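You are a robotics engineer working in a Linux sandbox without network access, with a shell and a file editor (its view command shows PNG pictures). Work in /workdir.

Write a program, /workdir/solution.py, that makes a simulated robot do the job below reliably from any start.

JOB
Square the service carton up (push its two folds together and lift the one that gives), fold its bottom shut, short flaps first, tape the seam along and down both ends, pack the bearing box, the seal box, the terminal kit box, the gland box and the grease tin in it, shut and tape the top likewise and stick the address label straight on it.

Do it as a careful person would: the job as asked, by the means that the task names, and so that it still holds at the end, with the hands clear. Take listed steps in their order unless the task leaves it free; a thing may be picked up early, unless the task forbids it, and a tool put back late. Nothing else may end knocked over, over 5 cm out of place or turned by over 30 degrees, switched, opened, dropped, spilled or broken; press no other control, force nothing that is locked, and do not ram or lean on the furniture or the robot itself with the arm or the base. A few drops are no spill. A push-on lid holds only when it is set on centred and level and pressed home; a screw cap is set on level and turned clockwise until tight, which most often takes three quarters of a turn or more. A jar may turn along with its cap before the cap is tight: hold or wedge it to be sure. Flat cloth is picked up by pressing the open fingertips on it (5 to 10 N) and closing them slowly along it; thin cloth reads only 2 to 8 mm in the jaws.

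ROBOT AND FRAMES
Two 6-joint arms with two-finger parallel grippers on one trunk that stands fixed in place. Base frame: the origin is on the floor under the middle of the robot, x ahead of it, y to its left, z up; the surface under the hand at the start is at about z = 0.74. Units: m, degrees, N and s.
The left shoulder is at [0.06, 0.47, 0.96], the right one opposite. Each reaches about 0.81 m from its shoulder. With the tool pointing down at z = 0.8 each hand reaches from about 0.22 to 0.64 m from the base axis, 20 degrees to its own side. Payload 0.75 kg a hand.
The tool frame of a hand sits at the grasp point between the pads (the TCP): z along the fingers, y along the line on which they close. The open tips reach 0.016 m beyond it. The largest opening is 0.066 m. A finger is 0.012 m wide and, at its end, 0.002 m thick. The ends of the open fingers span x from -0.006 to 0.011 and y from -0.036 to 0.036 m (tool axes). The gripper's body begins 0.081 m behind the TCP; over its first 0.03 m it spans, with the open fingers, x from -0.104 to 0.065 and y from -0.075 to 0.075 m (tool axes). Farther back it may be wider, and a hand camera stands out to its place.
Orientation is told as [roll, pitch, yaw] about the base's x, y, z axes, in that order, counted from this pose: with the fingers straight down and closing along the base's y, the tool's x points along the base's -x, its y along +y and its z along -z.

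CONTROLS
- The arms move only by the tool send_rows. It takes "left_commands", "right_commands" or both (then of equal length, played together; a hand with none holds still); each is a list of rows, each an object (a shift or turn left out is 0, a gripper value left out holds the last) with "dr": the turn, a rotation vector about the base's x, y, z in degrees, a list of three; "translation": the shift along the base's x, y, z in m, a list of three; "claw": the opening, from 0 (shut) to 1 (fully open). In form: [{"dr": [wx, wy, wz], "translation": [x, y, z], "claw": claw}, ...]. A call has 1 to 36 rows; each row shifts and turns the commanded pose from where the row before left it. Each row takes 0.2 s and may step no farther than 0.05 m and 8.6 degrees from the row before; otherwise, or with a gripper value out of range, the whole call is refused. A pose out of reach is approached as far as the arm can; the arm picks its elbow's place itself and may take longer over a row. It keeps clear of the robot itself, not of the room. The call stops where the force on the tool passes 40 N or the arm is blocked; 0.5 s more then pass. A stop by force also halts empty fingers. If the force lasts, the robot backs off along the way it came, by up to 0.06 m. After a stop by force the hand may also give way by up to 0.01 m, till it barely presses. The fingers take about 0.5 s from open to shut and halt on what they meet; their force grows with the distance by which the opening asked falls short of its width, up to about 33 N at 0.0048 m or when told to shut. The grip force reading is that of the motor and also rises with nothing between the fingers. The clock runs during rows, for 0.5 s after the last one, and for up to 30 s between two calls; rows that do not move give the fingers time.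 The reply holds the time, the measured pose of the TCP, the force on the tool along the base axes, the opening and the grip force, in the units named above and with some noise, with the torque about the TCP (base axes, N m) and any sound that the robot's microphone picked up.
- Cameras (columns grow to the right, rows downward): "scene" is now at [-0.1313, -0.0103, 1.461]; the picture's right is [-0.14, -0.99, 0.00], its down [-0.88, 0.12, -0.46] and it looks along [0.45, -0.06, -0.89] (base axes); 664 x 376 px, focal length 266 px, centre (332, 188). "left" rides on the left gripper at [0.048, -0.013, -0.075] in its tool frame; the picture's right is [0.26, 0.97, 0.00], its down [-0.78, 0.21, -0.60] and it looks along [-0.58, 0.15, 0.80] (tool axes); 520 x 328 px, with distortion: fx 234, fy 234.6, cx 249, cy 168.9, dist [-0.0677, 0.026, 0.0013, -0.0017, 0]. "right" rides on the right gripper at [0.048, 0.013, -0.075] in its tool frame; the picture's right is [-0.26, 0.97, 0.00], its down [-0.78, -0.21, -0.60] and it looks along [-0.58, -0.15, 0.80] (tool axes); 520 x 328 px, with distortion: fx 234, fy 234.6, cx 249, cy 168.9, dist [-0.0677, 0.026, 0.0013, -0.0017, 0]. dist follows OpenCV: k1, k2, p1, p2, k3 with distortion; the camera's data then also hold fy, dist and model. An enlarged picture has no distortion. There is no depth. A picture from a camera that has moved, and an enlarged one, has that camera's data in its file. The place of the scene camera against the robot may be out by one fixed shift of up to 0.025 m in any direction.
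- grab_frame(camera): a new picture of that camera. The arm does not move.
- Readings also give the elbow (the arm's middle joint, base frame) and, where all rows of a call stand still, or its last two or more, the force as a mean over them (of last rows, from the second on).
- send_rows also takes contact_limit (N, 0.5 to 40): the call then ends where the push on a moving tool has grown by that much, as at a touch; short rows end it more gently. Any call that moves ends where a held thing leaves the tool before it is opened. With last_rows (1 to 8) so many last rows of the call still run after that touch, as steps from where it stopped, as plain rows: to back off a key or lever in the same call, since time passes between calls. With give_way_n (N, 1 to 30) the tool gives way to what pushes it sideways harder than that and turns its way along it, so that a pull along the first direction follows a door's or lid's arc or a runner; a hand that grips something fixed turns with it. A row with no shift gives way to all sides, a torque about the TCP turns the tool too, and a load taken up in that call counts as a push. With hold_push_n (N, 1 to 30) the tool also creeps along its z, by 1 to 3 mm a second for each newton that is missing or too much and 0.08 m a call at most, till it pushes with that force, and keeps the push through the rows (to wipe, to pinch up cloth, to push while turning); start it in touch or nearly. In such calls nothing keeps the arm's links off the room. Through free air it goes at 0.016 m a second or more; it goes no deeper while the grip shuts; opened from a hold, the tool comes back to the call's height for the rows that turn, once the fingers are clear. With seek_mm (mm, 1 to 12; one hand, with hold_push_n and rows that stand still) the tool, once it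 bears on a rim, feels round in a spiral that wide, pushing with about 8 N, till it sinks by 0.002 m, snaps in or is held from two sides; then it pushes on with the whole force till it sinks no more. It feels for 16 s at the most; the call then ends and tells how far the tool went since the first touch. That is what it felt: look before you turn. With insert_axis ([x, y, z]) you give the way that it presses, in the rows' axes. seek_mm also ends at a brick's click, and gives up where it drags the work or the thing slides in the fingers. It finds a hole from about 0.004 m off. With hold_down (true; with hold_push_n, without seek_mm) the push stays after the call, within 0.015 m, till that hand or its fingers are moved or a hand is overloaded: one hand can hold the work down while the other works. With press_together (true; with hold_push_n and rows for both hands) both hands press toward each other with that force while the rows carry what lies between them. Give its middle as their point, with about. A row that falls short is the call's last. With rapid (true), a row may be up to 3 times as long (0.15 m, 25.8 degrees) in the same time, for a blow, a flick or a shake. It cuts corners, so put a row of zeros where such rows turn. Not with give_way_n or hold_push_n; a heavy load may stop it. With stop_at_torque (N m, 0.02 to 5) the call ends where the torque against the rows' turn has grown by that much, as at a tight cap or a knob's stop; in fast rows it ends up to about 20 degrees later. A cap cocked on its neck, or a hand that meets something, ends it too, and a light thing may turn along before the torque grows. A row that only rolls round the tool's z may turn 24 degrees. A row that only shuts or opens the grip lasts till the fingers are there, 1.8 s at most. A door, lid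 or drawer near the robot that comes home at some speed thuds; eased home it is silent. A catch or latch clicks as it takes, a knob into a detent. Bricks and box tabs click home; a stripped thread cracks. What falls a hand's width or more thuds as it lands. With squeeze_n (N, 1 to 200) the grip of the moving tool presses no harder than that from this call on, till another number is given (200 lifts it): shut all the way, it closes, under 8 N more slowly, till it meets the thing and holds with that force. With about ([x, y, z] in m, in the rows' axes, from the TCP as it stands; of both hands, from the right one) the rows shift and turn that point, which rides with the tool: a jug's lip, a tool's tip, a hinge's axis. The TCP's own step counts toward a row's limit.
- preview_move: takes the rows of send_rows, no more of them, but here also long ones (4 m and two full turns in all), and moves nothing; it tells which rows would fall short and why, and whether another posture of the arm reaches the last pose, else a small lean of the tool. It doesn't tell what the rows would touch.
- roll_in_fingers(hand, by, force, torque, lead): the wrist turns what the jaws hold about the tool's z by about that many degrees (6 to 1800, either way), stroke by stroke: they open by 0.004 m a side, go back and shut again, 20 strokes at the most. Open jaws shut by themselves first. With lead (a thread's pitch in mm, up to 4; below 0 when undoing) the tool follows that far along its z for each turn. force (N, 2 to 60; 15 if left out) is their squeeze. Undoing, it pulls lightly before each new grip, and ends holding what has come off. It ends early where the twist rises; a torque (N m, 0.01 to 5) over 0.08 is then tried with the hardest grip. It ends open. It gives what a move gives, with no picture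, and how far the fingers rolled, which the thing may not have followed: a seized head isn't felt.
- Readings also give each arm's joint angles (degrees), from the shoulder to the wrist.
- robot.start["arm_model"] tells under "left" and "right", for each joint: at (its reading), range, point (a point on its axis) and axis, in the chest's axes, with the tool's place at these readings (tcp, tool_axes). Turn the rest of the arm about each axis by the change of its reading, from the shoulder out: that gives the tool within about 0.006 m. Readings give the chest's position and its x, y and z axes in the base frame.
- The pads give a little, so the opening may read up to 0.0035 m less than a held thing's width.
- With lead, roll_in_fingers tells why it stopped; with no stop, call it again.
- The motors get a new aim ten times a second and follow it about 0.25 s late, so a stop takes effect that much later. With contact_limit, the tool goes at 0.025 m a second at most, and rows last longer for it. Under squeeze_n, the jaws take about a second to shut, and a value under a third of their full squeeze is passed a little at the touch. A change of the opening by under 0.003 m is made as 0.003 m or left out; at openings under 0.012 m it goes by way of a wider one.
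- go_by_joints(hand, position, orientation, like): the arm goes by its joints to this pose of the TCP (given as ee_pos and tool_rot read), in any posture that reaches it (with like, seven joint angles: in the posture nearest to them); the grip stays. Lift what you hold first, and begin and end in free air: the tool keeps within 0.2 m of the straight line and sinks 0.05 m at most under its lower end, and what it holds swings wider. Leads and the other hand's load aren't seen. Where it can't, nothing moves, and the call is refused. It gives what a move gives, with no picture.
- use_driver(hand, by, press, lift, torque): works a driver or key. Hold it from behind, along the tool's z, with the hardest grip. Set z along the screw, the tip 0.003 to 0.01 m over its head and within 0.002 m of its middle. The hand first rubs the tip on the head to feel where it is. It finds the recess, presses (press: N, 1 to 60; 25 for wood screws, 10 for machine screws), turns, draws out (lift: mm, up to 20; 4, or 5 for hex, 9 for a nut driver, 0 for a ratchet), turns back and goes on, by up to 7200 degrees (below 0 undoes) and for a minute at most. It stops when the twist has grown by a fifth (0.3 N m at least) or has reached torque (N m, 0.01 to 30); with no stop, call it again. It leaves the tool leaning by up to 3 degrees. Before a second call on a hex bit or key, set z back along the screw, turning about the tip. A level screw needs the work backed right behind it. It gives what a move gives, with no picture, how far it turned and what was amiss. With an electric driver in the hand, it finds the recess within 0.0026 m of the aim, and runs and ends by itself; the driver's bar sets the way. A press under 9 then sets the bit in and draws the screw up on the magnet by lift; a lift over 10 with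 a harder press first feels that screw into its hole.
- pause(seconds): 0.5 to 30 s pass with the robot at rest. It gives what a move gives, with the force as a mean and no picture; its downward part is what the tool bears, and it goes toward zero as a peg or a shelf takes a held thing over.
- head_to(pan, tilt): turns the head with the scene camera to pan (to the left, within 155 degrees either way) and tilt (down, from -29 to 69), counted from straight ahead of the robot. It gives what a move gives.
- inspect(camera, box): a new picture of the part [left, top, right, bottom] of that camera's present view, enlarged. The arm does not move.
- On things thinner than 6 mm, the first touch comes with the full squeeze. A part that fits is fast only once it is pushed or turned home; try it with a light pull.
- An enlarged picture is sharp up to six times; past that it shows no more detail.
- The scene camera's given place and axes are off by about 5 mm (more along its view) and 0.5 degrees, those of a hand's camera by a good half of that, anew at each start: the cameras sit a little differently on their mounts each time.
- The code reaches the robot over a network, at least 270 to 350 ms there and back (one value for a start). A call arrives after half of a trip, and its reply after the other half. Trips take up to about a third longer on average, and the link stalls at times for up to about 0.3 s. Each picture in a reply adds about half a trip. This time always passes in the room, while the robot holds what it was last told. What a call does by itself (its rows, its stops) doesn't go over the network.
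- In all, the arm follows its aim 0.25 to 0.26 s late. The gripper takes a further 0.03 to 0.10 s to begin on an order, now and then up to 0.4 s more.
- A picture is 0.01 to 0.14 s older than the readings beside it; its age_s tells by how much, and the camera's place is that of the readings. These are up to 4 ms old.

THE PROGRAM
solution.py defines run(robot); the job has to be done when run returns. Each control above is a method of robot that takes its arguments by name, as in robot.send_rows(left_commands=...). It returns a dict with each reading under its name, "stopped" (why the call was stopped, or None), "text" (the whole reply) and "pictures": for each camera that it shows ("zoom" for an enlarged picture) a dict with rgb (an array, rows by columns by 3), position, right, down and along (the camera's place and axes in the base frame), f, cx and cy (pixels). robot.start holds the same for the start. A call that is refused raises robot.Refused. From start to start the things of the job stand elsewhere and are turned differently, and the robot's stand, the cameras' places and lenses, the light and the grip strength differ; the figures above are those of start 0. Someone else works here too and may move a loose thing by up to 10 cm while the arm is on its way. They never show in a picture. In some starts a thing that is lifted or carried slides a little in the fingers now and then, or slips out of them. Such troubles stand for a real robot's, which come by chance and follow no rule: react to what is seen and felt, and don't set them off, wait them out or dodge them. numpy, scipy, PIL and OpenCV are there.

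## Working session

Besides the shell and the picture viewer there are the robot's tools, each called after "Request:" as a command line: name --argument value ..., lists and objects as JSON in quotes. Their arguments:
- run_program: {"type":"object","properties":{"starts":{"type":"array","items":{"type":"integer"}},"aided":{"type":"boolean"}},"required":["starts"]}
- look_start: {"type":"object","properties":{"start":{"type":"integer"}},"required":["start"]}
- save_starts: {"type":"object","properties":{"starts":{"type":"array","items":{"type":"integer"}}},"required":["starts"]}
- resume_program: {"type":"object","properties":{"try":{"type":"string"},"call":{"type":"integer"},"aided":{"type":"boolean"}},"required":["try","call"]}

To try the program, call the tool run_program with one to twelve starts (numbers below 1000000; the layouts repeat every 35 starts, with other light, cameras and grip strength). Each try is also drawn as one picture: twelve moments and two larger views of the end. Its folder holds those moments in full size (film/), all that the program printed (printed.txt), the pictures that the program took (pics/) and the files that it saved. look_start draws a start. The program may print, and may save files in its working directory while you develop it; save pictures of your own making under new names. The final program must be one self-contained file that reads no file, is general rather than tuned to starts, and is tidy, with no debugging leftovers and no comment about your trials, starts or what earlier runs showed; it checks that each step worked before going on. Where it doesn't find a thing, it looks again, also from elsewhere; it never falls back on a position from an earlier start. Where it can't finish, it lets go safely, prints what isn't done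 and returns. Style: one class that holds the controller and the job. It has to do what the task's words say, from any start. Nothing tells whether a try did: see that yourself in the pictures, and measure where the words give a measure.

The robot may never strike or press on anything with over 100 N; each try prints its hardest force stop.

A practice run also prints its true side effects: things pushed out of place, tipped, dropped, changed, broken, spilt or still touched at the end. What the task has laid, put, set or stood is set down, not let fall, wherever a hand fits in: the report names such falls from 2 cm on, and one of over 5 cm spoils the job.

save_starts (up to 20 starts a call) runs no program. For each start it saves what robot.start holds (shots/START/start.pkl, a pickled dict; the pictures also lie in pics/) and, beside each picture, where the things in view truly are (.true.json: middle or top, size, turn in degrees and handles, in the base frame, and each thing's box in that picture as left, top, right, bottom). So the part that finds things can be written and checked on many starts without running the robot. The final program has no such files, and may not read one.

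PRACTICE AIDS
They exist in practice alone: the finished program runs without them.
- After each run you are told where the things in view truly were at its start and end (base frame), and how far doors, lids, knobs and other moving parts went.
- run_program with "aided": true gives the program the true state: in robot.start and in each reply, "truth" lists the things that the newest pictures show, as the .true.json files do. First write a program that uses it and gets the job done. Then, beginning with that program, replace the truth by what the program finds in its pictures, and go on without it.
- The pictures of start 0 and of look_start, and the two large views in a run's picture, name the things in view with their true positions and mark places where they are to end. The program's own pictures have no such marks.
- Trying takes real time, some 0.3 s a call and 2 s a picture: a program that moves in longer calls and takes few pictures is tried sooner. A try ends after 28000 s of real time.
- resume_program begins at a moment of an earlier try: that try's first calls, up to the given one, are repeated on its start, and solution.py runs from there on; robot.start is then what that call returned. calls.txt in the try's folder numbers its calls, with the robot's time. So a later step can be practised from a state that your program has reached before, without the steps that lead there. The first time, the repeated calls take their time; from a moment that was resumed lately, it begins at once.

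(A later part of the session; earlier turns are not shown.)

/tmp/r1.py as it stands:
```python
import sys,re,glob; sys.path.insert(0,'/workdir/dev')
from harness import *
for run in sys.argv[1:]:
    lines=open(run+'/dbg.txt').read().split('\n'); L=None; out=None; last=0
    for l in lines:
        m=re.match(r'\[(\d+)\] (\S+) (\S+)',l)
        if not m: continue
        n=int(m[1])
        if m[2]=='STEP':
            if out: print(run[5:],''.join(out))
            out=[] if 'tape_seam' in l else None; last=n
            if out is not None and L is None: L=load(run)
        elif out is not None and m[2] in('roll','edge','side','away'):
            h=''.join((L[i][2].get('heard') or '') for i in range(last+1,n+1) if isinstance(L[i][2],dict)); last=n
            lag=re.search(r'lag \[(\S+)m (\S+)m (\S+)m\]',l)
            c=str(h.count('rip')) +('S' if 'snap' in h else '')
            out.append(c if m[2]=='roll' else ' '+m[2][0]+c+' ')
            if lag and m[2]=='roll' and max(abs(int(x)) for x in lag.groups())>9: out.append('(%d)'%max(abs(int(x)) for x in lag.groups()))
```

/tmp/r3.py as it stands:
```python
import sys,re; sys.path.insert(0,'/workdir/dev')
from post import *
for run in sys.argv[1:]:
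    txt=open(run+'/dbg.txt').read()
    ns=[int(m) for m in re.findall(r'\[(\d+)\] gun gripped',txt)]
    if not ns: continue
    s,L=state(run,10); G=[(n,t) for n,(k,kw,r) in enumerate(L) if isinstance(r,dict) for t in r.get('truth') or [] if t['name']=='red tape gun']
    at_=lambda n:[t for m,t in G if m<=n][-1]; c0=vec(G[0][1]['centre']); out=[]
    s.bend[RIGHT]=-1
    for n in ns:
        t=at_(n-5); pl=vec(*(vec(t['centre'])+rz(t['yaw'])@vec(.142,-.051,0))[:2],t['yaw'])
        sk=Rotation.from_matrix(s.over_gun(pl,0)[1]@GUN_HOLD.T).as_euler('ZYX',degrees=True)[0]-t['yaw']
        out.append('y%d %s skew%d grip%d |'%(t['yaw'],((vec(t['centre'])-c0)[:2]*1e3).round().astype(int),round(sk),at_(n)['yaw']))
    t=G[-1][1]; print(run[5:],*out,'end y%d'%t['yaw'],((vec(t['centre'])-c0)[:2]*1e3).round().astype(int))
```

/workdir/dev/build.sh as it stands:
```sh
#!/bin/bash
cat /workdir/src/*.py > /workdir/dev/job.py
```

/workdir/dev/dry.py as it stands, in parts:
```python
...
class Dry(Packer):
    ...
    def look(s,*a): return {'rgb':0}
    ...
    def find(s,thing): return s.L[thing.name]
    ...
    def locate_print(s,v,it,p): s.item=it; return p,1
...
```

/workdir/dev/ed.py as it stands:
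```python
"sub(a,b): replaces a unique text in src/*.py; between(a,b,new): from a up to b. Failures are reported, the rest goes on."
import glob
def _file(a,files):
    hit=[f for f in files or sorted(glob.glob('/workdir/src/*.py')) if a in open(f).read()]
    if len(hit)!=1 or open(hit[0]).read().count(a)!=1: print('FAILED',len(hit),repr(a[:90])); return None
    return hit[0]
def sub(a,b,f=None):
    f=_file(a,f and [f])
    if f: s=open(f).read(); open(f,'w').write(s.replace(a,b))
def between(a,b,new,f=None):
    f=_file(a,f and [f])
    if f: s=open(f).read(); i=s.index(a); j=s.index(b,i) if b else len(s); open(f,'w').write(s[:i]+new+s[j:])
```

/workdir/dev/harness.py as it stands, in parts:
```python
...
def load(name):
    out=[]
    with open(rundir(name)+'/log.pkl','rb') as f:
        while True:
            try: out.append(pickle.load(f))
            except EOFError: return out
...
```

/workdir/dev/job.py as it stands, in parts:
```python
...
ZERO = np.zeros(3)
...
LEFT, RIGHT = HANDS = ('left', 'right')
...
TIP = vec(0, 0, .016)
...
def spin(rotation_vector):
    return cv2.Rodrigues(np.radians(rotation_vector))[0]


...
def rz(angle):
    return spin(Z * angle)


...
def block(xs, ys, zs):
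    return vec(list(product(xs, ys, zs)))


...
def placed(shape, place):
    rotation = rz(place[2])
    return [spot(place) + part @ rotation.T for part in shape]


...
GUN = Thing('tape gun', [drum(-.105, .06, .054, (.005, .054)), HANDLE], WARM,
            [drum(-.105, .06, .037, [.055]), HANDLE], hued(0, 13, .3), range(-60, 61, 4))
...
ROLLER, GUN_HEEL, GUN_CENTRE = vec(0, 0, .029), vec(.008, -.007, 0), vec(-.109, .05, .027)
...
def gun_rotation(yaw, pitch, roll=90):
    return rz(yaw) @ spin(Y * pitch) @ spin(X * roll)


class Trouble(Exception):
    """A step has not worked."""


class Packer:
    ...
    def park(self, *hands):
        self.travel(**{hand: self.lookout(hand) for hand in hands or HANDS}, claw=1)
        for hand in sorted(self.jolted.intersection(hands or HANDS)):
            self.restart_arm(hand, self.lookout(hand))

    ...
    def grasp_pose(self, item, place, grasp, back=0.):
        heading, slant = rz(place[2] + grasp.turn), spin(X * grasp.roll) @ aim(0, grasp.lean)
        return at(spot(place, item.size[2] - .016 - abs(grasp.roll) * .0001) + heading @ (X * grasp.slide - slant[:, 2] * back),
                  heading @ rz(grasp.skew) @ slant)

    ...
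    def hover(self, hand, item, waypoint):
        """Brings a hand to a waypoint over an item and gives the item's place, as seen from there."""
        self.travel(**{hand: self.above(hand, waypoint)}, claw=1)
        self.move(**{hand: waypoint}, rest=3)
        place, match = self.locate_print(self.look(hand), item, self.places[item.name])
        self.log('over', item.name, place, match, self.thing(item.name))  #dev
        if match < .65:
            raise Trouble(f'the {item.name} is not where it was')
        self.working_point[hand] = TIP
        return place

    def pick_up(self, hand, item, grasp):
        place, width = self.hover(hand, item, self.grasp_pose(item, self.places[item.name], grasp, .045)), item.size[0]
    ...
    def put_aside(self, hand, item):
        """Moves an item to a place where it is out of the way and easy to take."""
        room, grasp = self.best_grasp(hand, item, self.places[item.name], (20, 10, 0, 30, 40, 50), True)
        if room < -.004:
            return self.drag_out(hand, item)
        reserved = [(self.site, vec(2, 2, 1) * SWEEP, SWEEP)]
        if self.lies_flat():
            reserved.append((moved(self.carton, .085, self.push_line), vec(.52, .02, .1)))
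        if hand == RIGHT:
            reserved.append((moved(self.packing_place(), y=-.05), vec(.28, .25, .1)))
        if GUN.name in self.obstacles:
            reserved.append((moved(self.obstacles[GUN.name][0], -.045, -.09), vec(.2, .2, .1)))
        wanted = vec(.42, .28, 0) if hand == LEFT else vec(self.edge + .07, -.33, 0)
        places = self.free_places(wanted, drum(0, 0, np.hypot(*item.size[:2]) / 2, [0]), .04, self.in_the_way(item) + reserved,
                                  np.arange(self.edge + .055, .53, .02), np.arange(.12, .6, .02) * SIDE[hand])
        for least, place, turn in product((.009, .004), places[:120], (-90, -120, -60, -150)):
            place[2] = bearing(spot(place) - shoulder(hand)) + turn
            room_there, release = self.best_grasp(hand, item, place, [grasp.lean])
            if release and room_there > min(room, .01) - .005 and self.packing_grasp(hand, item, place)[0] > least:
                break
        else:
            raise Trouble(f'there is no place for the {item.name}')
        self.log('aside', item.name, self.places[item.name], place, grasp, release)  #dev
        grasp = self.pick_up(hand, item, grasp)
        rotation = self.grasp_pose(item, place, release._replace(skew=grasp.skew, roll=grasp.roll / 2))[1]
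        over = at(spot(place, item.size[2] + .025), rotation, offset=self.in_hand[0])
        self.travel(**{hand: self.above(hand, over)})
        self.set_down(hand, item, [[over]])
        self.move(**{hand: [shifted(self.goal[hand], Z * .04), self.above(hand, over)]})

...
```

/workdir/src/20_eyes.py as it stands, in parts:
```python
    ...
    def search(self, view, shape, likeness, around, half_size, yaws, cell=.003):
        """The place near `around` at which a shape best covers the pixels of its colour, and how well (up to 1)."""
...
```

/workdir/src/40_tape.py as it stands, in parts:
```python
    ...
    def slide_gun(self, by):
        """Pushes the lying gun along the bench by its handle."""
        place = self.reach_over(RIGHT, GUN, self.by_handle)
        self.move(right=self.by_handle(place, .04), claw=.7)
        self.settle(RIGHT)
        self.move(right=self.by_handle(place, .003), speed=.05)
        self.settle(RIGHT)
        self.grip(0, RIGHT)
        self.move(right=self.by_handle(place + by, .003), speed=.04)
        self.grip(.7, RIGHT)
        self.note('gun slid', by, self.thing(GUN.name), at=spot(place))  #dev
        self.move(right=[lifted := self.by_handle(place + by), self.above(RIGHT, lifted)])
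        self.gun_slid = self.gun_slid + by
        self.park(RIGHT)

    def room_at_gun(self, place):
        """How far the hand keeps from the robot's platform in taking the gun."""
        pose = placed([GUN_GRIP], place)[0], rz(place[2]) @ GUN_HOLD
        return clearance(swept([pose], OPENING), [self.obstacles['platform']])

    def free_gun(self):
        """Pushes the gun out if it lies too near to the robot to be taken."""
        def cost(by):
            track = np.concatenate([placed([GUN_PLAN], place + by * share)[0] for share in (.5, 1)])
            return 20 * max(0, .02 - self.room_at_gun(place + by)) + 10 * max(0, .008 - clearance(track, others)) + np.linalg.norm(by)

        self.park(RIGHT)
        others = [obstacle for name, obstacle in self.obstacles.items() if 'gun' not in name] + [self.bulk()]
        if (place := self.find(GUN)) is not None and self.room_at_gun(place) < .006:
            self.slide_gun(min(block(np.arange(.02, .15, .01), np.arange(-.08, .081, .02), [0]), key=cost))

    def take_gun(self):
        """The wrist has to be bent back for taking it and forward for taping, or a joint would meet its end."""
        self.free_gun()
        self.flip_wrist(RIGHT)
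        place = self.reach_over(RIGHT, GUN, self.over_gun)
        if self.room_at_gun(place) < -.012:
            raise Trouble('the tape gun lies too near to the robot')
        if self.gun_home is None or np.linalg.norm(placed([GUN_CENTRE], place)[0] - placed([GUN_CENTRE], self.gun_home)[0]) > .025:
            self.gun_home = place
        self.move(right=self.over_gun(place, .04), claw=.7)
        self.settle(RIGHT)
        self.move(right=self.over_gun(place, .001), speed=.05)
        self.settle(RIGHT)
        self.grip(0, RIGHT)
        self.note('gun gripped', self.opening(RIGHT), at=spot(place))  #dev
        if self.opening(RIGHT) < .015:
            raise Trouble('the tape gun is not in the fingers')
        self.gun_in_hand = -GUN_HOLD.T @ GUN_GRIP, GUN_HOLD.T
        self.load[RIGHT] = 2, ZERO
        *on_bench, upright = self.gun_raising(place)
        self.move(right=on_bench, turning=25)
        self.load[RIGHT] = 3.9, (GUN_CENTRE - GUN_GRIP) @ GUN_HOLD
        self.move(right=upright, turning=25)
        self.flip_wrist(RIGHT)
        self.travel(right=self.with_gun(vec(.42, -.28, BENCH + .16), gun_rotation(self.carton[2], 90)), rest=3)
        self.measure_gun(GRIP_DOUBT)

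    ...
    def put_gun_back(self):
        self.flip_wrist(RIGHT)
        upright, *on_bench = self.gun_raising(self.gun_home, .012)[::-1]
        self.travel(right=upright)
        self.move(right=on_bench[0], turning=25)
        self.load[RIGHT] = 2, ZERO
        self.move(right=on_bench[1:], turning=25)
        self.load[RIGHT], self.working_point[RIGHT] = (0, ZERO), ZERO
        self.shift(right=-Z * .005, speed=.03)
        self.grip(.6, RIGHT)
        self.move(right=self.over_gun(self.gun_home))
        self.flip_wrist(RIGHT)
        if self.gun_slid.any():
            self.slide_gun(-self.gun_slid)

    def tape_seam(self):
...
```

```bash
cd /workdir && awk '/STEP 26 /{p=1} /STEP 29/{p=0} p' runs/116_start41/dbg.txt | grep -v -E '\] (roll|heard|edge)' | sed 's/ bb=.*//' | cut -c1-150; sed -n 96,140p src/20_eyes.py; sed -n '300,312p' src/50_pack.py; python3 - <<'E'
import re,glob,numpy as np
f=lambda x: float(x[:-1]) if x.endswith('m') else float(x)*1e3
for r in sorted(glob.glob('/workdir/runs/11[2346]_*')):
    E=[]
    for l in open(r+'/dbg.txt'):
        m=re.search(r'seen (\S+ (?:kit )?box) \S+ \[(\S+) (\S+) \S+\] \[(\S+) (\S+) ',l)
        if m: E.append((f(m[2])-f(m[4]),f(m[3])-f(m[5])))
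    if E: print(r[-11:],np.median(E,0),np.abs(E).max(0),end=' ; ')
E
```

```text
[892] STEP 26 take_gun t 1756.4
[895] tape gun [677m -389m 21.2] 630m 980m | [532m -395m 769m 21 0]
[899] tape gun [677m -389m 21.2] 631m 980m | [532m -395m 769m 21 0]
[902] tape gun [682m -390m 21] 967m | [532m -395m 769m 21 0]
[909] gun gripped 22m | lag -2 2 1; -0 -1 -0; | [352m -59m 748m 152 90]
[915] tape gun [2m -0m 0m 83m -3.7 -716m] 1.5 | [463m -305m 1043m -125 87]
[915] STEP 27 tape_seam t 1809.4
[918] tape gun [-0m -0m 0m -65m 139m 118m] 1.4 | [561m -169m 918m 149 91]
[934] tape gun [1m -0m 0m 175m 1018m 1.4] 1.6 | [513m -143m 1001m 134 92]
[955] side | lag 0 -1 -5; -1 3 5; | [352m -59m 748m 152 90]
[956] tape gun [-0m 0m 0m -69m -211m -1.5] 1.6 | [449m -111m 990m 156 90]
[971] tape gun [1m 0m -0m 142m -530m 615m] 1204m | [123m 65m 947m -28 91]
[977] tape gun [1m -0m -0m 207m 182m 127m] 1172m | [127m 65m 934m -28 91]
[999] away mine [-154m 1m -29m] p51 true [-162m 3m -32m] p54 [352m -59m 152] lag [-2m -1m 1m] F11 op22.3
[1001] tape gun [0m 0m 0m -661m 650m -2.8] 1.5 | [147m -125m 1034m -26 91]
[1003] STEP 28 put_gun_back t 1937.9
    def find(self, thing):
        """A thing's place, from the scene camera; None if it is not seen."""
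        place, match = self.search(self.look('scene'), thing.patch, thing.likeness, vec(.47, 0), (.33, .7), thing.yaws)
        view = self.zoom(placed([np.concatenate(thing.outline)], place)[0].mean(0), .17)
        place, share = self.locate(thing.outline, place, [view], thing.tint)
        self.drawn(thing.name, [view], placed(thing.outline, place), place, match, share)  #dev
        return place if match > .3 and share > .4 else None

    def side_views(self, hand):
        """Pictures of a hand's side of the bench: first from the head, then from the hand."""
        self.park(hand)
        yield self.zoom(vec(.46, .3 * SIDE[hand], BENCH), .3)
        for x, y in ((.33, .15), (.58, .12), (.58, .42), (.33, .45)):
            target = vec(x, y * SIDE[hand], BENCH)
            self.travel(**{hand: facing(hand, vec(x / 2 + .14, (y / 2 + .2) * SIDE[hand], 1.1), target)}, rest=3)
            yield self.look(hand)
        self.park(hand)

    def survey(self, hand, wanted):
        """Notes where the things still on a hand's side are, and looks on until the wanted items are among them."""
        items = [item for item in GOODS[hand] + [LABEL] * (hand == LEFT) if item.name not in self.packed]
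        around, best, found = vec(.47, .3 * SIDE[hand], 0), {item.name: (None, 0) for item in items}, {}
        for count, view in enumerate(self.side_views(hand)):
            for item in (item for item in items if item.name not in found):
                place, match = best[item.name] = max(best[item.name], self.search_print(view, item, around, (.28, .34)),
                                                     key=lambda fit: fit[1])
                if match > .78 - .025 * count:
                    found[item.name] = place
                    self.obstacles[item.name] = ((moved(place, y=.015), FEEDER) if item is LABEL else
                                                 (place, item.size, item.size[0] / 2 * (item is TIN)))
                self.seen(item.name, match, place)  #dev
            if count == 0:
                self.survey_tools(hand, view)
            if all(item.name in found or item.name in self.packed for item in wanted):
                return self.places.update(found)
        raise Trouble(' and '.join(f'the {item.name}' for item in wanted if item.name not in found) + ' cannot be seen')

    def survey_tools(self, hand, view):
        place, match = self.search(view, SPARE_ROLL.patch, SPARE_ROLL.likeness, vec(.47, .57 * SIDE[hand] - .05), (.2, .2), [0])
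        if match > .4:
            self.obstacles[f'{hand} {SPARE_ROLL.name}'] = place, vec(.108, .108, .048), .054
        if hand == RIGHT and (place := self.find(GUN)) is not None:
            self.obstacles['roll on the gun'] = moved(place, -.105, .06), vec(.11, .11, .058), .055
            self.obstacles[GUN.name] = moved(place, -.142, .02), vec(.31, .05, .055)

                if room < .003 * (attempt == 0) or attempt == 3:
                    self.put_aside(hand, item)
                    continue
                self.find_standing(0, (AJAR, 0), 8, [LEFT] if hand == LEFT else HANDS)
                self.pick_up(hand, item, grasp)
                return self.measure_held(hand, item)
            except Trouble as trouble:
                self.log('TROUBLE in fetch', trouble)  #dev
                self.withdraw(hand)
        raise Trouble(f'the {item.name} cannot be picked up')

    def in_carton(self, point, heading, lean, force=ZERO, offset=TIP):
        """A waypoint inside. Toward the far end the hand tilts, to keep clear of the wall."""
112_start16 [5. 8.] [155. 178.] ; 112_start17 [-5. 28.] [19. 49.] ; 112_start18 [-8. -4.] [9. 5.] ; 112_start22 [-11.  -1.] [300. 499.] ; /112_start3 [ 0.  -3.5] [0. 7.] ; 113_start16 [2. 9.] [125. 150.] ; 113_start17 [-6.5  5.5] [7. 6.] ; 113_start19 [-9.5  0. ] [10.  2.] ; 113_start20 [-10.   2.] [13.  7.] ; 113_start23 [-8.5 -0.5] [10.  4.] ; 113_start24 [-7.  7.] [8. 9.] ; 114_start37 [-9.5  7. ] [16. 14.] ; 114_start40 [-8. -1.] [9. 2.] ; 114_start42 [-242.  216.] [242. 216.] ; 114_start54 [-9.  2.] [10.  7.] ; 114_start56 [-9.  1.] [11.  6.] ; 116_start36 [-7.  5.] [9. 9.] ; 116_start39 [-14.5  -4.5] [17.  9.] ; 116_start41 [-8.  8.] [170. 331.] ; 116_start42 [-246.  215.] [247. 220.] ; 116_start43 [-8.  1.] [8. 1.] ; 
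```

```bash
cd /workdir && grep -E 'STEP (9|11|12) |tape gun \[6' runs/116_start41/dbg.txt | cut -c1-120; python3 - <<'E'
import sys,re; sys.path.insert(0,'/workdir/dev')
from harness import *
L=load('/workdir/runs/116_start41'); txt=open('/workdir/runs/116_start41/dbg.txt').read()
for a in [int(x) for x in re.findall(r'\[(\d+)\] STEP \d+ put_gun_back',txt)]:
    for n in range(a+3,a+9):
        k,kw,r=L[n]; g=[t for t in r.get('truth') or [] if t['name']=='red tape gun']
        print(n,k,len(kw.get('right_commands',[])),r.get('right_ee_pos'),r.get('right_tool_rot'),r.get('right_ft_force'),r.get('right_opening'),g and (g[0]['centre'],g[0]['yaw'],g[0]['tilt']))
E
```

```text
[54] tape gun [670m -399m 18.6] 626m 961m | [521m -398m 769m 18 0]
[130] tape gun [671m -398m 19] 632m 980m | [521m -398m 769m 18 0]
[260] STEP 9 take_gun t 545.1
[263] tape gun [666m -402m 18.4] 641m 971m | [521m -398m 769m 18 0]
[267] tape gun [666m -402m 18.4] 646m 961m | [521m -398m 769m 18 0]
[270] tape gun [672m -400m 18.4] 956m | [521m -398m 769m 18 0]
[369] STEP 11 put_gun_back t 725.1
[380] STEP 12 check_tape t 760
[441] tape gun [678m -395m 20.9] 636m 981m | [532m -395m 769m 21 0]
[704] tape gun [671m -396m 21.1] 624m 981m | [532m -395m 769m 21 0]
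[895] tape gun [677m -389m 21.2] 630m 980m | [532m -395m 769m 21 0]
[899] tape gun [677m -389m 21.2] 631m 980m | [532m -395m 769m 21 0]
[902] tape gun [682m -390m 21] 967m | [532m -395m 769m 21 0]
372 send_rows 20 [0.4746, -0.3695, 1.0061] [-29.6, -42.7, 72.4] [-9.1, 0.1, -5.2] 0.0216 ([0.492, -0.394, 0.964], -45.0, 89)
373 send_rows 18 [0.4371, -0.4026, 0.8599] [-55.7, 7.4, 146.4] [-7.3, 3.3, 0.4] 0.0216 ([0.491, -0.401, 0.866], -2.0, 62)
374 send_rows 16 [0.4899, -0.4252, 0.7663] [-2.5, 42.2, -157.4] [3.2, -0.2, 1.2] 0.0216 ([0.532, -0.395, 0.773], 21.0, 4)
375 send_rows 2 [0.4902, -0.4252, 0.7631] [-2.6, 42.5, -157.3] [-7.9, 0.4, 8.4] 0.0216 ([0.532, -0.395, 0.771], 21.0, 3)
376 send_rows 5 [0.4908, -0.4249, 0.7622] [-3.3, 42.4, -158.2] [-5.9, -1.3, 5.0] 0.0396 ([0.532, -0.395, 0.769], 21.0, 0)
377 send_rows 4 [0.4713, -0.4339, 0.8335] [-2.0, 39.8, -160.6] [8.1, -2.2, -6.6] 0.0396 ([0.532, -0.395, 0.769], 21.0, 0)
1006 send_rows 18 [0.472, -0.3675, 1.0082] [-31.1, -47.1, 75.0] [-6.6, -0.1, -4.0] 0.022 ([0.49, -0.389, 0.972], -40.0, 90)
1007 send_rows 18 [0.4352, -0.4038, 0.8599] [-55.6, 4.0, 150.2] [-7.3, 3.3, -0.3] 0.022 ([0.529, -0.399, 0.848], 0.0, 63)
1008 send_rows 16 [0.4891, -0.4267, 0.7695] [-1.8, 37.6, -156.3] [2.2, -0.2, 1.5] 0.0216 ([0.57, -0.379, 0.774], 21.0, 3)
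1009 send_rows 2 [0.489, -0.4263, 0.7643] [-2.2, 37.8, -157.1] [-4.9, 1.7, 9.3] 0.0216 ([0.57, -0.379, 0.771], 21.0, 3)
1010 send_rows 5 [0.4875, -0.4261, 0.7621] [-3.2, 37.3, -158.0] [-6.6, -0.1, 3.8] 0.0396 ([0.57, -0.378, 0.769], 21.0, 0)
1011 send_rows 4 [0.4712, -0.4363, 0.8317] [-2.2, 39.7, -160.9] [8.3, -1.6, -4.8] 0.0396 ([0.57, -0.378, 0.769], 21.0, 0)
```

```bash
cd /workdir && PYTHONPATH=dev python3 - <<'E'
from ed import *
sub('''        self.gun_slid = self.gun_slid + by
        self.park(RIGHT)
''','''        self.park(RIGHT)
''')
sub('''            self.slide_gun(min(block(np.arange(.02, .15, .01), np.arange(-.08, .081, .02), [0]), key=cost))
''','''            self.slide_gun(by := min(block(np.arange(.02, .15, .01), np.arange(-.08, .081, .02), [0]), key=cost))
            self.gun_slid = self.gun_slid + by * (self.gun_in_hand is None)
''')
sub('''        if self.gun_home is None or np.linalg.norm(placed([GUN_CENTRE], place)[0] - placed([GUN_CENTRE], self.gun_home)[0]) > .025:
            self.gun_home = place
''','''        if self.gun_home is None or (self.gun_in_hand is None and np.linalg.norm(gun_shift(self.gun_home, place)) > .03):
            self.gun_home = place       # someone else has put it there, as it has not been lost from the hand
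''')
sub('''        if self.gun_slid.any():
            self.slide_gun(-self.gun_slid)
''','''        self.park(RIGHT)
        place, wanted = self.find(GUN), self.gun_home - self.gun_slid
        if np.linalg.norm(by := gun_shift(self.gun_home if place is None else place, wanted)) > .025:
            self.slide_gun(by)
        self.gun_in_hand, self.gun_slid = None, ZERO
''')
sub('''    return rz(yaw) @ spin(Y * pitch) @ spin(X * roll)
''','''    return rz(yaw) @ spin(Y * pitch) @ spin(X * roll)


def gun_shift(start, end):
    """The way of the gun's middle between two places."""
    return placed([GUN_CENTRE], end)[0] - placed([GUN_CENTRE], start)[0]
''')
sub('''        place, match = self.locate_print(self.look(hand), item, self.places[item.name])
''','''        place, match = self.locate_print(self.look(hand), item, self.places[item.name])
''')
sub('''        self.working_point[hand] = TIP
        return place

    def pick_up(self, hand, item, grasp):''','''        self.working_point[hand], self.places[item.name] = TIP, place
        return place

    def pick_up(self, hand, item, grasp):''')
sub('''        grasp = self.pick_up(hand, item, grasp)
        rotation = self.grasp_pose(item, place, release''','''        surveyed = self.places[item.name]
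        grasp = self.pick_up(hand, item, grasp)
        place[:2] += np.clip((self.places[item.name] - surveyed)[:2], -.015, .015)     # its neighbours were seen as far off
        rotation = self.grasp_pose(item, place, release''')
E
grep -n 'self.places' src/*.py | cut -c1-170; sed -n '/def put_gun_back/,/def tape_seam/p' src/40_tape.py; grep -n "gun slid\|def find" dev/dry.py | cut -c1-200
```

```text
src/10_arms.py:21:        self.places, self.packed, self.missed, self.in_hand, self.label_skew = {}, [], [], None, 0
src/20_eyes.py:130:                return self.places.update(found)
src/50_pack.py:155:        place, match = self.locate_print(self.look(hand), item, self.places[item.name])
src/50_pack.py:159:        self.working_point[hand], self.places[item.name] = TIP, place
src/50_pack.py:163:        place, width = self.hover(hand, item, self.grasp_pose(item, self.places[item.name], grasp, .045)), item.size[0]
src/50_pack.py:246:        start, obstacles = self.places[item.name], self.in_the_way(item)
src/50_pack.py:265:        room, grasp = self.best_grasp(hand, item, self.places[item.name], (20, 10, 0, 30, 40, 50), True)
src/50_pack.py:285:        self.log('aside', item.name, self.places[item.name], place, grasp, release)  #dev
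src/50_pack.py:286:        surveyed = self.places[item.name]
src/50_pack.py:288:        place[:2] += np.clip((self.places[item.name] - surveyed)[:2], -.015, .015)     # its neighbours were seen as far off
src/50_pack.py:299:            room, grasp = self.packing_grasp(hand, item, self.places[item.name])
src/70_label.py:30:        place = self.places[LABEL.name]
    def put_gun_back(self):
        self.flip_wrist(RIGHT)
        upright, *on_bench = self.gun_raising(self.gun_home, .012)[::-1]
        self.travel(right=upright)
        self.move(right=on_bench[0], turning=25)
        self.load[RIGHT] = 2, ZERO
        self.move(right=on_bench[1:], turning=25)
        self.load[RIGHT], self.working_point[RIGHT] = (0, ZERO), ZERO
        self.shift(right=-Z * .005, speed=.03)
        self.grip(.6, RIGHT)
        self.move(right=self.over_gun(self.gun_home))
        self.flip_wrist(RIGHT)
        self.park(RIGHT)
        place, wanted = self.find(GUN), self.gun_home - self.gun_slid
        if np.linalg.norm(by := gun_shift(self.gun_home if place is None else place, wanted)) > .025:
            self.slide_gun(by)
        self.gun_in_hand, self.gun_slid = None, ZERO

    def tape_seam(self):
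24:            if a[0]=='gun slid': s.L['tape gun']=s.L['tape gun']+a[1]; s.said.append(f'gun {a[1][:2]}')
30:    def find(s,thing): return s.L[thing.name]
65:    def find_carton(s,shape,guess,doubt,hands=HANDS): s.park(*hands); s.shape=shape(vec(guess)); return vec(guess)
```

```bash
cd /workdir && OMP_NUM_THREADS=1 python3 dev/dry.py -q -s 40 2>&1 | tail -14 | cut -c1-220; python3 dev/go.py
```

```text
138  | FAIL take_gun Trouble('the tape gun is not in the fingers') ['take_gun1333']
make_room               left   stretch 0.565 (129) margin 8 q-5 (118)
square_up               left   stretch 0.565 (132) margin 9 q-5 (128)
square_up               right  stretch 0.588 (109) margin 15 q-2 (101)
stand_up                left   stretch 0.574 (139) margin 20 q5 (100)
stand_up                right  stretch 0.559 (139) margin 2 q6 (101)
fold_long_flaps         left   stretch 0.565 (139) margin 26 q-2 (100)
take_gun                right  stretch 0.440 (124) margin 4 q-5 (100)
tape_seam               right  stretch 0.536 (139) margin 33 q-2 (113)
tape_seam               left   stretch 0.562 (139) margin 28 q-5 (106)
open_front_flap         right  stretch 0.557 (139) margin 20 q-2 (113)
close_front_flap        right  stretch 0.557 (139) margin 28 q5 (106)
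tape_seamT              right  stretch 0.510 (139) margin 21 q-5 (106)
tape_seamT              left   stretch 0.543 (139) margin 14 q-5 (106)
```

Request:
run_program --starts '[45,46,47,49,76]' --aided true

```text
start 45: the program ran to its end; ended at 2203 s after 1134 calls; force stops 0; side effects: none; picture: runs/117_start45/film.png
truly, at the start (base frame, m): service carton middle [0.45, -0.097, 0.742], turned -104.0 degrees; bearing box middle [0.328, 0.156, 0.757], turned -68.0 degrees; service carton inside top [0.407, -0.087, 0.828], turned -104.0 degrees; seal box middle [0.343, 0.243, 0.752], turned -69.0 degrees; terminal kit box middle [0.448, 0.191, 0.758], turned 81.0 degrees; gland box middle [0.634, 0.267, 0.756], turned 133.0 degrees; grease tin middle [0.3, -0.436, 0.758], turned -89.0 degrees; address label middle [0.576, 0.138, 0.815], turned -95.0 degrees; label feeder middle [0.602, 0.136, 0.777], turned -95.0 degrees; service carton left bottom flap middle [0.371, -0.042, 0.749], turned to 0.0 degrees (shut 90.0, open 0.0); service carton back bottom flap middle [0.319, -0.24, 0.752], turned to 0.0 degrees (shut 90.0, open 0.0); service carton front bottom flap middle [0.359, -0.075, 0.742], turned to 0.0 degrees (shut 90.0, open 0.0); parcel tape roll middle [0.49, 0.415, 0.764], turned -90.0 degrees; service carton back wall middle [0.411, -0.262, 0.752], turned to 178.0 degrees (shut 90.0, open 0.0); service carton left wall middle [0.459, -0.063, 0.749], turned to 2.0 degrees (shut 90.0, open 0.0); service carton back top flap middle [0.502, -0.284, 0.752], turned to 0.0 degrees (shut 90.0, open 0.0)
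truly, at the end (base frame, m): service carton middle [0.318, -0.154, 0.792], turned 153.0 degrees; address label middle [0.336, -0.115, 0.845], turned -118.0 degrees; service carton front top flap middle [0.338, -0.116, 0.843], turned to 90.2 degrees (shut 90.0, open 0.0); service carton left top flap middle [0.425, -0.113, 0.839], turned to 89.9 degrees (shut 90.0, open 0.0); service carton right top flap middle [0.286, -0.038, 0.839], turned to 89.9 degrees (shut 90.0, open 0.0); service carton back top flap middle [0.373, -0.035, 0.843], turned to 89.8 degrees (shut 90.0, open 0.0); service carton left wall middle [0.464, -0.131, 0.792], turned to 87.7 degrees (shut 90.0, open 0.0); service carton right wall middle [0.247, -0.019, 0.792], turned to 87.7 degrees (shut 90.0, open 0.0); service carton back wall middle [0.392, 0.003, 0.792], turned to 92.3 degrees (shut 90.0, open 0.0); parcel tape roll middle [0.49, 0.415, 0.764], turned -90.0 degrees
truly, parts that move: service carton left bottom flap turns from 90 (shut) to 0 (open) degrees: 0 at the start, -39.7 to 150.9 on the way, 89.7 at the end; service carton back bottom flap turns from 90 (shut) to 0 (open) degrees: 0 at the start, 0 to 90.3 on the way, 90 at the end; service carton front bottom flap turns from 90 (shut) to 0 (open) degrees: 0 at the start, -0.1 to 90.4 on the way, 90 at the end; service carton back wall turns from 90 (shut) to 0 (open) degrees: 178 at the start, 45 to 178 on the way, 92.3 at the end; service carton left wall turns from 90 (shut) to 0 (open) degrees: 2 at the start, 2 to 135 on the way, 87.7 at the end; service carton back top flap turns from 90 (shut) to 0 (open) degrees: 0 at the start, -28.5 to 90.3 on the way, 89.8 at the end; service carton front top flap turns from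 90 (shut) to 0 (open) degrees: 0 at the start, -73.7 to 90.3 on the way, 90.2 at the end; service carton left top flap turns from 90 (shut) to 0 (open) degrees: 0 at the start, -0.2 to 131.6 on the way, 89.9 at the end
TROUBLE 9 take_gun a move was cut short (stopped in row 7 (right hand): the held thing left the tool; the commanded pose is now the measured one)
END 32

start 46: the program ran to its end; ended at 2266 s after 1132 calls; force stops 0; side effects: none; picture: runs/117_start46/film.png
truly, at the start (base frame, m): service carton middle [0.34, -0.015, 0.742], turned -90.0 degrees; bearing box middle [0.23, 0.175, 0.757], turned -86.0 degrees; service carton inside top [0.295, -0.015, 0.828], turned -90.0 degrees; seal box middle [0.324, 0.357, 0.752], turned -162.0 degrees; terminal kit box middle [0.376, 0.165, 0.758], turned -170.0 degrees; gland box middle [0.255, 0.261, 0.756], turned -92.0 degrees; grease tin middle [0.22, -0.37, 0.758], turned -90.0 degrees; address label middle [0.49, 0.23, 0.815], turned -90.0 degrees; service carton back wall middle [0.34, -0.185, 0.752], turned to 178.0 degrees (shut 90.0, open 0.0); service carton left wall middle [0.34, 0.02, 0.749], turned to 2.0 degrees (shut 90.0, open 0.0); service carton front bottom flap middle [0.246, -0.015, 0.742], turned to 0.0 degrees (shut 90.0, open 0.0); service carton front top flap middle [0.434, -0.015, 0.742], turned to 0.0 degrees (shut 90.0, open 0.0); service carton back bottom flap middle [0.246, -0.185, 0.752], turned to 0.0 degrees (shut 90.0, open 0.0); service carton back top flap middle [0.434, -0.185, 0.752], turned to 0.0 degrees (shut 90.0, open 0.0); service carton left bottom flap middle [0.25, 0.02, 0.749], turned to 0.0 degrees (shut 90.0, open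 0.0); service carton left top flap middle [0.43, 0.02, 0.749], turned to 0.0 degrees (shut 90.0, open 0.0)
truly, at the end (base frame, m): service carton middle [0.315, -0.131, 0.792], turned 154.0 degrees; address label middle [0.335, -0.094, 0.845], turned -117.0 degrees; service carton front top flap middle [0.334, -0.092, 0.843], turned to 90.3 degrees (shut 90.0, open 0.0); service carton left top flap middle [0.427, -0.088, 0.839], turned to 90.0 degrees (shut 90.0, open 0.0); service carton right top flap middle [0.285, -0.021, 0.839], turned to 90.0 degrees (shut 90.0, open 0.0); service carton back top flap middle [0.378, -0.017, 0.843], turned to 89.8 degrees (shut 90.0, open 0.0); red tape gun middle [0.36, -0.432, 0.769], turned 9.0 degrees; service carton left wall middle [0.465, -0.109, 0.792], turned to 92.1 degrees (shut 90.0, open 0.0); label feeder middle [0.516, 0.23, 0.777], turned -90.0 degrees; service carton right wall middle [0.247, 0.0, 0.792], turned to 92.1 degrees (shut 90.0, open 0.0); service carton back wall middle [0.398, 0.022, 0.792], turned to 87.9 degrees (shut 90.0, open 0.0); parcel tape roll middle [0.39, 0.465, 0.764], turned -90.0 degrees
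truly, parts that move: service carton back wall turns from 90 (shut) to 0 (open) degrees: 178 at the start, 45 to 178 on the way, 87.9 at the end; service carton left wall turns from 90 (shut) to 0 (open) degrees: 2 at the start, 2 to 135 on the way, 92.1 at the end; service carton front bottom flap turns from 90 (shut) to 0 (open) degrees: 0 at the start, -0.2 to 90.3 on the way, 90 at the end; service carton front top flap turns from 90 (shut) to 0 (open) degrees: 0 at the start, -74 to 90.3 on the way, 90.3 at the end; service carton back bottom flap turns from 90 (shut) to 0 (open) degrees: 0 at the start, 0 to 90.3 on the way, 90 at the end; service carton back top flap turns from 90 (shut) to 0 (open) degrees: 0 at the start, -29.2 to 90.3 on the way, 89.8 at the end; service carton left bottom flap turns from 90 (shut) to 0 (open) degrees: 0 at the start, -40.3 to 151.7 on the way, 89.7 at the end; service carton left top flap turns from 90 (shut) to 0 (open) degrees: 0 at the start, 0 to 131.7 on the way, 90 at the end
END 32

start 47: the program ran to its end; ended at 2140 s after 1085 calls; force stops 0; side effects: none; picture: runs/117_start47/film.png
truly, at the start (base frame, m): service carton middle [0.446, 0.031, 0.742], turned -102.0 degrees; bearing box middle [0.272, 0.27, 0.757], turned 100.0 degrees; service carton inside top [0.403, 0.041, 0.828], turned -102.0 degrees; seal box middle [0.377, 0.403, 0.752], turned -51.0 degrees; terminal kit box middle [0.421, 0.272, 0.758], turned 141.0 degrees; gland box middle [0.274, 0.358, 0.756], turned -54.0 degrees; grease tin middle [0.269, -0.336, 0.758], turned -92.0 degrees; address label middle [0.538, 0.267, 0.815], turned -114.0 degrees; service carton back bottom flap middle [0.318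, -0.115, 0.752], turned to 0.0 degrees (shut 90.0, open 0.0); service carton front bottom flap middle [0.354, 0.051, 0.742], turned to 0.0 degrees (shut 90.0, open 0.0); service carton back wall middle [0.41, -0.135, 0.752], turned to 178.0 degrees (shut 90.0, open 0.0); service carton left bottom flap middle [0.366, 0.084, 0.749], turned to 0.0 degrees (shut 90.0, open 0.0); service carton left wall middle [0.454, 0.065, 0.749], turned to 2.0 degrees (shut 90.0, open 0.0); service carton back top flap middle [0.502, -0.155, 0.752], turned to 0.0 degrees (shut 90.0, open 0.0); service carton front top flap middle [0.538, 0.011, 0.742], turned to 0.0 degrees (shut 90.0, open 0.0); service carton left top flap middle [0.541, 0.046, 0.749], turned to 0.0 degrees (shut 90.0, open 0.0)
truly, at the end (base frame, m): service carton middle [0.31, -0.128, 0.792], turned 153.0 degrees; address label middle [0.333, -0.093, 0.845], turned -118.0 degrees; service carton front top flap middle [0.329, -0.089, 0.843], turned to 90.3 degrees (shut 90.0, open 0.0); service carton left top flap middle [0.423, -0.086, 0.839], turned to 90.0 degrees (shut 90.0, open 0.0); service carton right top flap middle [0.281, -0.018, 0.839], turned to 90.0 degrees (shut 90.0, open 0.0); service carton back top flap middle [0.374, -0.014, 0.843], turned to 89.8 degrees (shut 90.0, open 0.0); service carton left wall middle [0.461, -0.106, 0.792], turned to 92.0 degrees (shut 90.0, open 0.0); red tape gun middle [0.46, -0.385, 0.769], turned 31.0 degrees; service carton back wall middle [0.393, 0.024, 0.792], turned to 88.0 degrees (shut 90.0, open 0.0); service carton right wall middle [0.243, 0.003, 0.792], turned to 92.0 degrees (shut 90.0, open 0.0); label feeder middle [0.562, 0.256, 0.777],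 turned -114.0 degrees
truly, parts that move: service carton back bottom flap turns from 90 (shut) to 0 (open) degrees: 0 at the start, 0 to 90.3 on the way, 90 at the end; service carton front bottom flap turns from 90 (shut) to 0 (open) degrees: 0 at the start, -0.2 to 90.3 on the way, 90 at the end; service carton back wall turns from 90 (shut) to 0 (open) degrees: 178 at the start, 45 to 178 on the way, 88 at the end; service carton left bottom flap turns from 90 (shut) to 0 (open) degrees: 0 at the start, -42.7 to 151.1 on the way, 89.7 at the end; service carton left wall turns from 90 (shut) to 0 (open) degrees: 2 at the start, 2 to 135 on the way, 92 at the end; service carton back top flap turns from 90 (shut) to 0 (open) degrees: 0 at the start, -29.9 to 90.3 on the way, 89.8 at the end; service carton front top flap turns from 90 (shut) to 0 (open) degrees: 0 at the start, -72.9 to 90.3 on the way, 90.3 at the end; service carton left top flap turns from 90 (shut) to 0 (open) degrees: 0 at the start, -0.2 to 131.7 on the way, 90 at the end
END 32

start 49: the program ran to its end; ended at 2055 s after 1054 calls; force stops 0; side effects: none; picture: runs/117_start49/film.png
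truly, at the start (base frame, m): bearing box middle [0.413, 0.163, 0.757], turned 69.0 degrees; service carton inside top [0.445, -0.065, 0.828], turned -90.0 degrees; seal box middle [0.393, 0.3, 0.752], turned 41.0 degrees; terminal kit box middle [0.5, 0.28, 0.758], turned -106.0 degrees; gland box middle [0.605, 0.297, 0.756], turned -28.0 degrees; grease tin middle [0.37, -0.42, 0.758], turned -90.0 degrees; address label middle [0.64, 0.18, 0.815], turned -90.0 degrees; service carton front bottom flap middle [0.396, -0.065, 0.742], turned to 0.0 degrees (shut 90.0, open 0.0); service carton left bottom flap middle [0.4, -0.03, 0.749], turned to 0.0 degrees (shut 90.0, open 0.0); service carton back bottom flap middle [0.396, -0.235, 0.752], turned to 0.0 degrees (shut 90.0, open 0.0); service carton left wall middle [0.49, -0.03, 0.749], turned to 2.0 degrees (shut 90.0, open 0.0); service carton back wall middle [0.49, -0.235, 0.752], turned to 178.0 degrees (shut 90.0, open 0.0); service carton left top flap middle [0.58, -0.03, 0.749], turned to 0.0 degrees (shut 90.0, open 0.0); service carton front top flap middle [0.584, -0.065, 0.742], turned to 0.0 degrees (shut 90.0, open 0.0); service carton back top flap middle [0.584, -0.235, 0.752], turned to 0.0 degrees (shut 90.0, open 0.0)
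truly, at the end (base frame, m): service carton middle [0.337, -0.124, 0.792], turned 153.0 degrees; address label middle [0.358, -0.084, 0.845], turned -118.0 degrees; service carton front top flap middle [0.356, -0.085, 0.843], turned to 90.3 degrees (shut 90.0, open 0.0); service carton left top flap middle [0.448, -0.082, 0.839], turned to 90.0 degrees (shut 90.0, open 0.0); service carton right top flap middle [0.307, -0.012, 0.839], turned to 90.0 degrees (shut 90.0, open 0.0); service carton back top flap middle [0.399, -0.009, 0.843], turned to 89.8 degrees (shut 90.0, open 0.0); service carton left wall middle [0.486, -0.103, 0.792], turned to 91.1 degrees (shut 90.0, open 0.0); service carton right wall middle [0.269, 0.009, 0.792], turned to 91.1 degrees (shut 90.0, open 0.0); service carton back wall middle [0.419, 0.029, 0.792], turned to 88.9 degrees (shut 90.0, open 0.0)
truly, parts that move: service carton front bottom flap turns from 90 (shut) to 0 (open) degrees: 0 at the start, -0.4 to 90.4 on the way, 90 at the end; service carton left bottom flap turns from 90 (shut) to 0 (open) degrees: 0 at the start, -40.7 to 151.6 on the way, 89.7 at the end; service carton back bottom flap turns from 90 (shut) to 0 (open) degrees: 0 at the start, 0 to 90.4 on the way, 89.9 at the end; service carton left wall turns from 90 (shut) to 0 (open) degrees: 2 at the start, 2 to 135 on the way, 91.1 at the end; service carton back wall turns from 90 (shut) to 0 (open) degrees: 178 at the start, 45 to 178 on the way, 88.9 at the end; service carton left top flap turns from 90 (shut) to 0 (open) degrees: 0 at the start, 0 to 131.7 on the way, 90 at the end; service carton front top flap turns from 90 (shut) to 0 (open) degrees: 0 at the start, -73.5 to 90.3 on the way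, 90.3 at the end; service carton back top flap turns from 90 (shut) to 0 (open) degrees: 0 at the start, -27.4 to 90.3 on the way, 89.8 at the end
END 32

start 76: the program ran to its end; ended at 2008 s after 1026 calls; force stops 0; side effects: none; picture: runs/117_start76/film.png
truly, at the start (base frame, m): service carton middle [0.417, 0.0, 0.742], turned -99.0 degrees; bearing box middle [0.415, 0.254, 0.757], turned -90.0 degrees; service carton inside top [0.373, 0.006, 0.828], turned -99.0 degrees; seal box middle [0.491, 0.377, 0.752], turned -146.0 degrees; terminal kit box middle [0.615, 0.082, 0.758], turned 119.0 degrees; gland box middle [0.328, 0.357, 0.756], turned -91.0 degrees; grease tin middle [0.303, -0.321, 0.758], turned -98.0 degrees; address label middle [0.622, 0.298, 0.815], turned -96.0 degrees; parcel tape roll middle [0.49, 0.515, 0.764], turned -90.0 degrees; label feeder middle [0.648, 0.295, 0.777], turned -96.0 degrees; service carton back bottom flap middle [0.298, -0.154, 0.752], turned to 0.0 degrees (shut 90.0, open 0.0); service carton front bottom flap middle [0.324, 0.014, 0.742], turned to 0.0 degrees (shut 90.0, open 0.0); service carton left bottom flap middle [0.333, 0.048, 0.749], turned to 0.0 degrees (shut 90.0, open 0.0); service carton back wall middle [0.391, -0.168, 0.752], turned to 178.0 degrees (shut 90.0, open 0.0); service carton left wall middle [0.422, 0.034, 0.749], turned to 2.0 degrees (shut 90.0, open 0.0); service carton left top flap middle [0.511, 0.02, 0.749], turned to 0.0 degrees (shut 90.0, open 0.0)
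truly, at the end (base frame, m): service carton middle [0.32, -0.151, 0.792], turned 152.0 degrees; address label middle [0.34, -0.114, 0.845], turned -117.0 degrees; service carton front top flap middle [0.34, -0.113, 0.843], turned to 90.2 degrees (shut 90.0, open 0.0); service carton left top flap middle [0.426, -0.111, 0.839], turned to 89.9 degrees (shut 90.0, open 0.0); service carton right top flap middle [0.288, -0.035, 0.839], turned to 89.9 degrees (shut 90.0, open 0.0); service carton back top flap middle [0.375, -0.033, 0.843], turned to 89.8 degrees (shut 90.0, open 0.0); service carton left wall middle [0.465, -0.129, 0.792], turned to 87.8 degrees (shut 90.0, open 0.0); service carton right wall middle [0.249, -0.017, 0.792], turned to 87.8 degrees (shut 90.0, open 0.0); service carton back wall middle [0.395, 0.005, 0.792], turned to 92.2 degrees (shut 90.0, open 0.0); red tape gun middle [0.527, -0.396, 0.769], turned 22.0 degrees
truly, parts that move: service carton back bottom flap turns from 90 (shut) to 0 (open) degrees: 0 at the start, 0 to 90.3 on the way, 90 at the end; service carton front bottom flap turns from 90 (shut) to 0 (open) degrees: 0 at the start, -0.6 to 90.4 on the way, 88.8 at the end; service carton left bottom flap turns from 90 (shut) to 0 (open) degrees: 0 at the start, -39.5 to 152.1 on the way, 89.7 at the end; service carton back wall turns from 90 (shut) to 0 (open) degrees: 178 at the start, 45 to 178 on the way, 92.2 at the end; service carton left wall turns from 90 (shut) to 0 (open) degrees: 2 at the start, 2 to 135 on the way, 87.8 at the end; service carton left top flap turns from 90 (shut) to 0 (open) degrees: 0 at the start, -0.2 to 131.7 on the way, 89.9 at the end; service carton back top flap turns from 90 (shut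) to 0 (open) degrees: 0 at the start, -28.9 to 90.3 on the way, 89.8 at the end; service carton front top flap turns from 90 (shut) to 0 (open) degrees: 0 at the start, -72.6 to 90.3 on the way, 90.2 at the end
END 32
```

```bash
cd /workdir; python3 /tmp/r1.py runs/117_* | cut -c1-120; python3 /tmp/r3.py runs/117_* | sed 's/  */ /g'; for r in runs/117_*; do echo $r; grep -E 'TROUBLE|drag|aside|missed|slip|gun slid' $r/dbg.txt | sed 's/ bb=.*//' | cut -c1-130 | head -9; done
```

```text
117_start45  e0 01011 e0 1111 s0 211211(10) e0  e0 111000S a0 
117_start45  e0 100101 e0 1111 s0 11212(10)0(12) e0  e0 11100(13)0S(11) a0 
117_start46  e0 111 e0 1111 s0 111211 e0  e0 111000S a0 
117_start46  e0 111 e0 1111 s0 212111 e0  e0 111000S a0 
117_start47  e0 111 e0 1111 s1 111211 e0  e0 111000S a0 
117_start47  e0 111 e0 1111 s0 111211 e0  e0 111000S a0 
117_start49  e0 111 e0 1111 s1 112111 e0  e0 111000S a0 
117_start49  e0 111 e0 1121 s0 112111 e0  e0 111000S a0 
117_start76  e0 111 e0 1111 s1 111211 e0  e0 111000S a0 
117_start76  e0 111 e0 1211 s0 121111 e0  e0 111000S a0 
117_start45 y10 [0 0] skew0 grip10 | y6 [2 0] skew0 grip6 | y14 [1 5] skew0 grip14 | end y16 [3 6]
117_start46 y10 [57 2] skew0 grip9 | y11 [58 4] skew0 grip11 | end y9 [-4 4]
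117_start47 y28 [0 0] skew0 grip29 | y31 [2 1] skew0 grip31 | end y31 [2 1]
117_start49 y10 [0 0] skew0 grip10 | y12 [1 1] skew0 grip12 | end y13 [3 1]
117_start76 y18 [0 0] skew0 grip19 | y21 [3 1] skew0 grip22 | end y22 [5 1]
runs/117_start45
[261] TROUBLE a move was cut short (stopped in row 7 (right hand): the held thing left the tool; the commanded pose is now the mea
[509] aside bearing box [322m 159m 292.8] [425m 300m -115] [360 30 -20 0 0] [180 30 0 0 0]
[678] aside gland box [627m 270m 133.1] [425m 280m -117.5] [270 20 -20 0 12m] [90 20 0 0 0]
[759] TROUBLE in fetch the grease tin is not where it was
runs/117_start46
[51] drag [341m -16m -90] [332m -16m -90]
[147] aside terminal kit box [373m 157m 190.3] [357m 240m -127.8] [270 0 0 0 0] [90 0 0 0 0]
[314] gun slid [60m 0m 0] [421m -434m 769m 10 0] | lag 4 2 2; 3 -1 2; | [357m -51m 921m -28 90]
[449] gun slid [-64m 6m 0] [364m -432m 769m 11 0] | lag -1 -4 -2; 1 1 2; | [361m -45m 921m -28 90]
[727] aside grease tin [214m -380m 90] [297m -320m -57.7] [435 20 0 0 0] [420 20 0 0 0]
[730] TROUBLE in fetch the grease tin is not where it was
[940] gun slid [60m 0m 0] [422m -432m 769m 11 0] | lag -1 0 3; 1 1 0; | [348m -56m 748m 154 90]
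[1071] gun slid [-61m 4m 0] [360m -432m 769m 9 0] | lag 1 -3 -3; 1 -1 0; | [348m -56m 748m 154 90]
runs/117_start47
[51] drag [445m 26m -102.4] [415m 51m -102.4]
[588] TROUBLE in fetch a move was cut short (stopped in row 5 (left hand): the held thing left the tool; the commanded pose is now
[609] TROUBLE in fetch a move was cut short (stopped in row 6 (left hand): the held thing left the tool; the commanded pose is now
[707] TROUBLE in fetch the grease tin is not where it was
runs/117_start49
[51] drag [489m -72m -90.4] [489m -47m -90.4]
[618] aside gland box [602m 290m 332.5] [429m 280m -117.2] [270 20 20 0 12m] [90 20 0 0 0]
runs/117_start76
[568] drag out terminal kit box [615m 84m 120.5] [-50m 87m 0] [-34.8 35] 10m 23m
[575] dragged [569m 160m 758m 119 0] | lag -1 6 -4; 0 -2 -3; | [356m -13m 750m -155 91]
```

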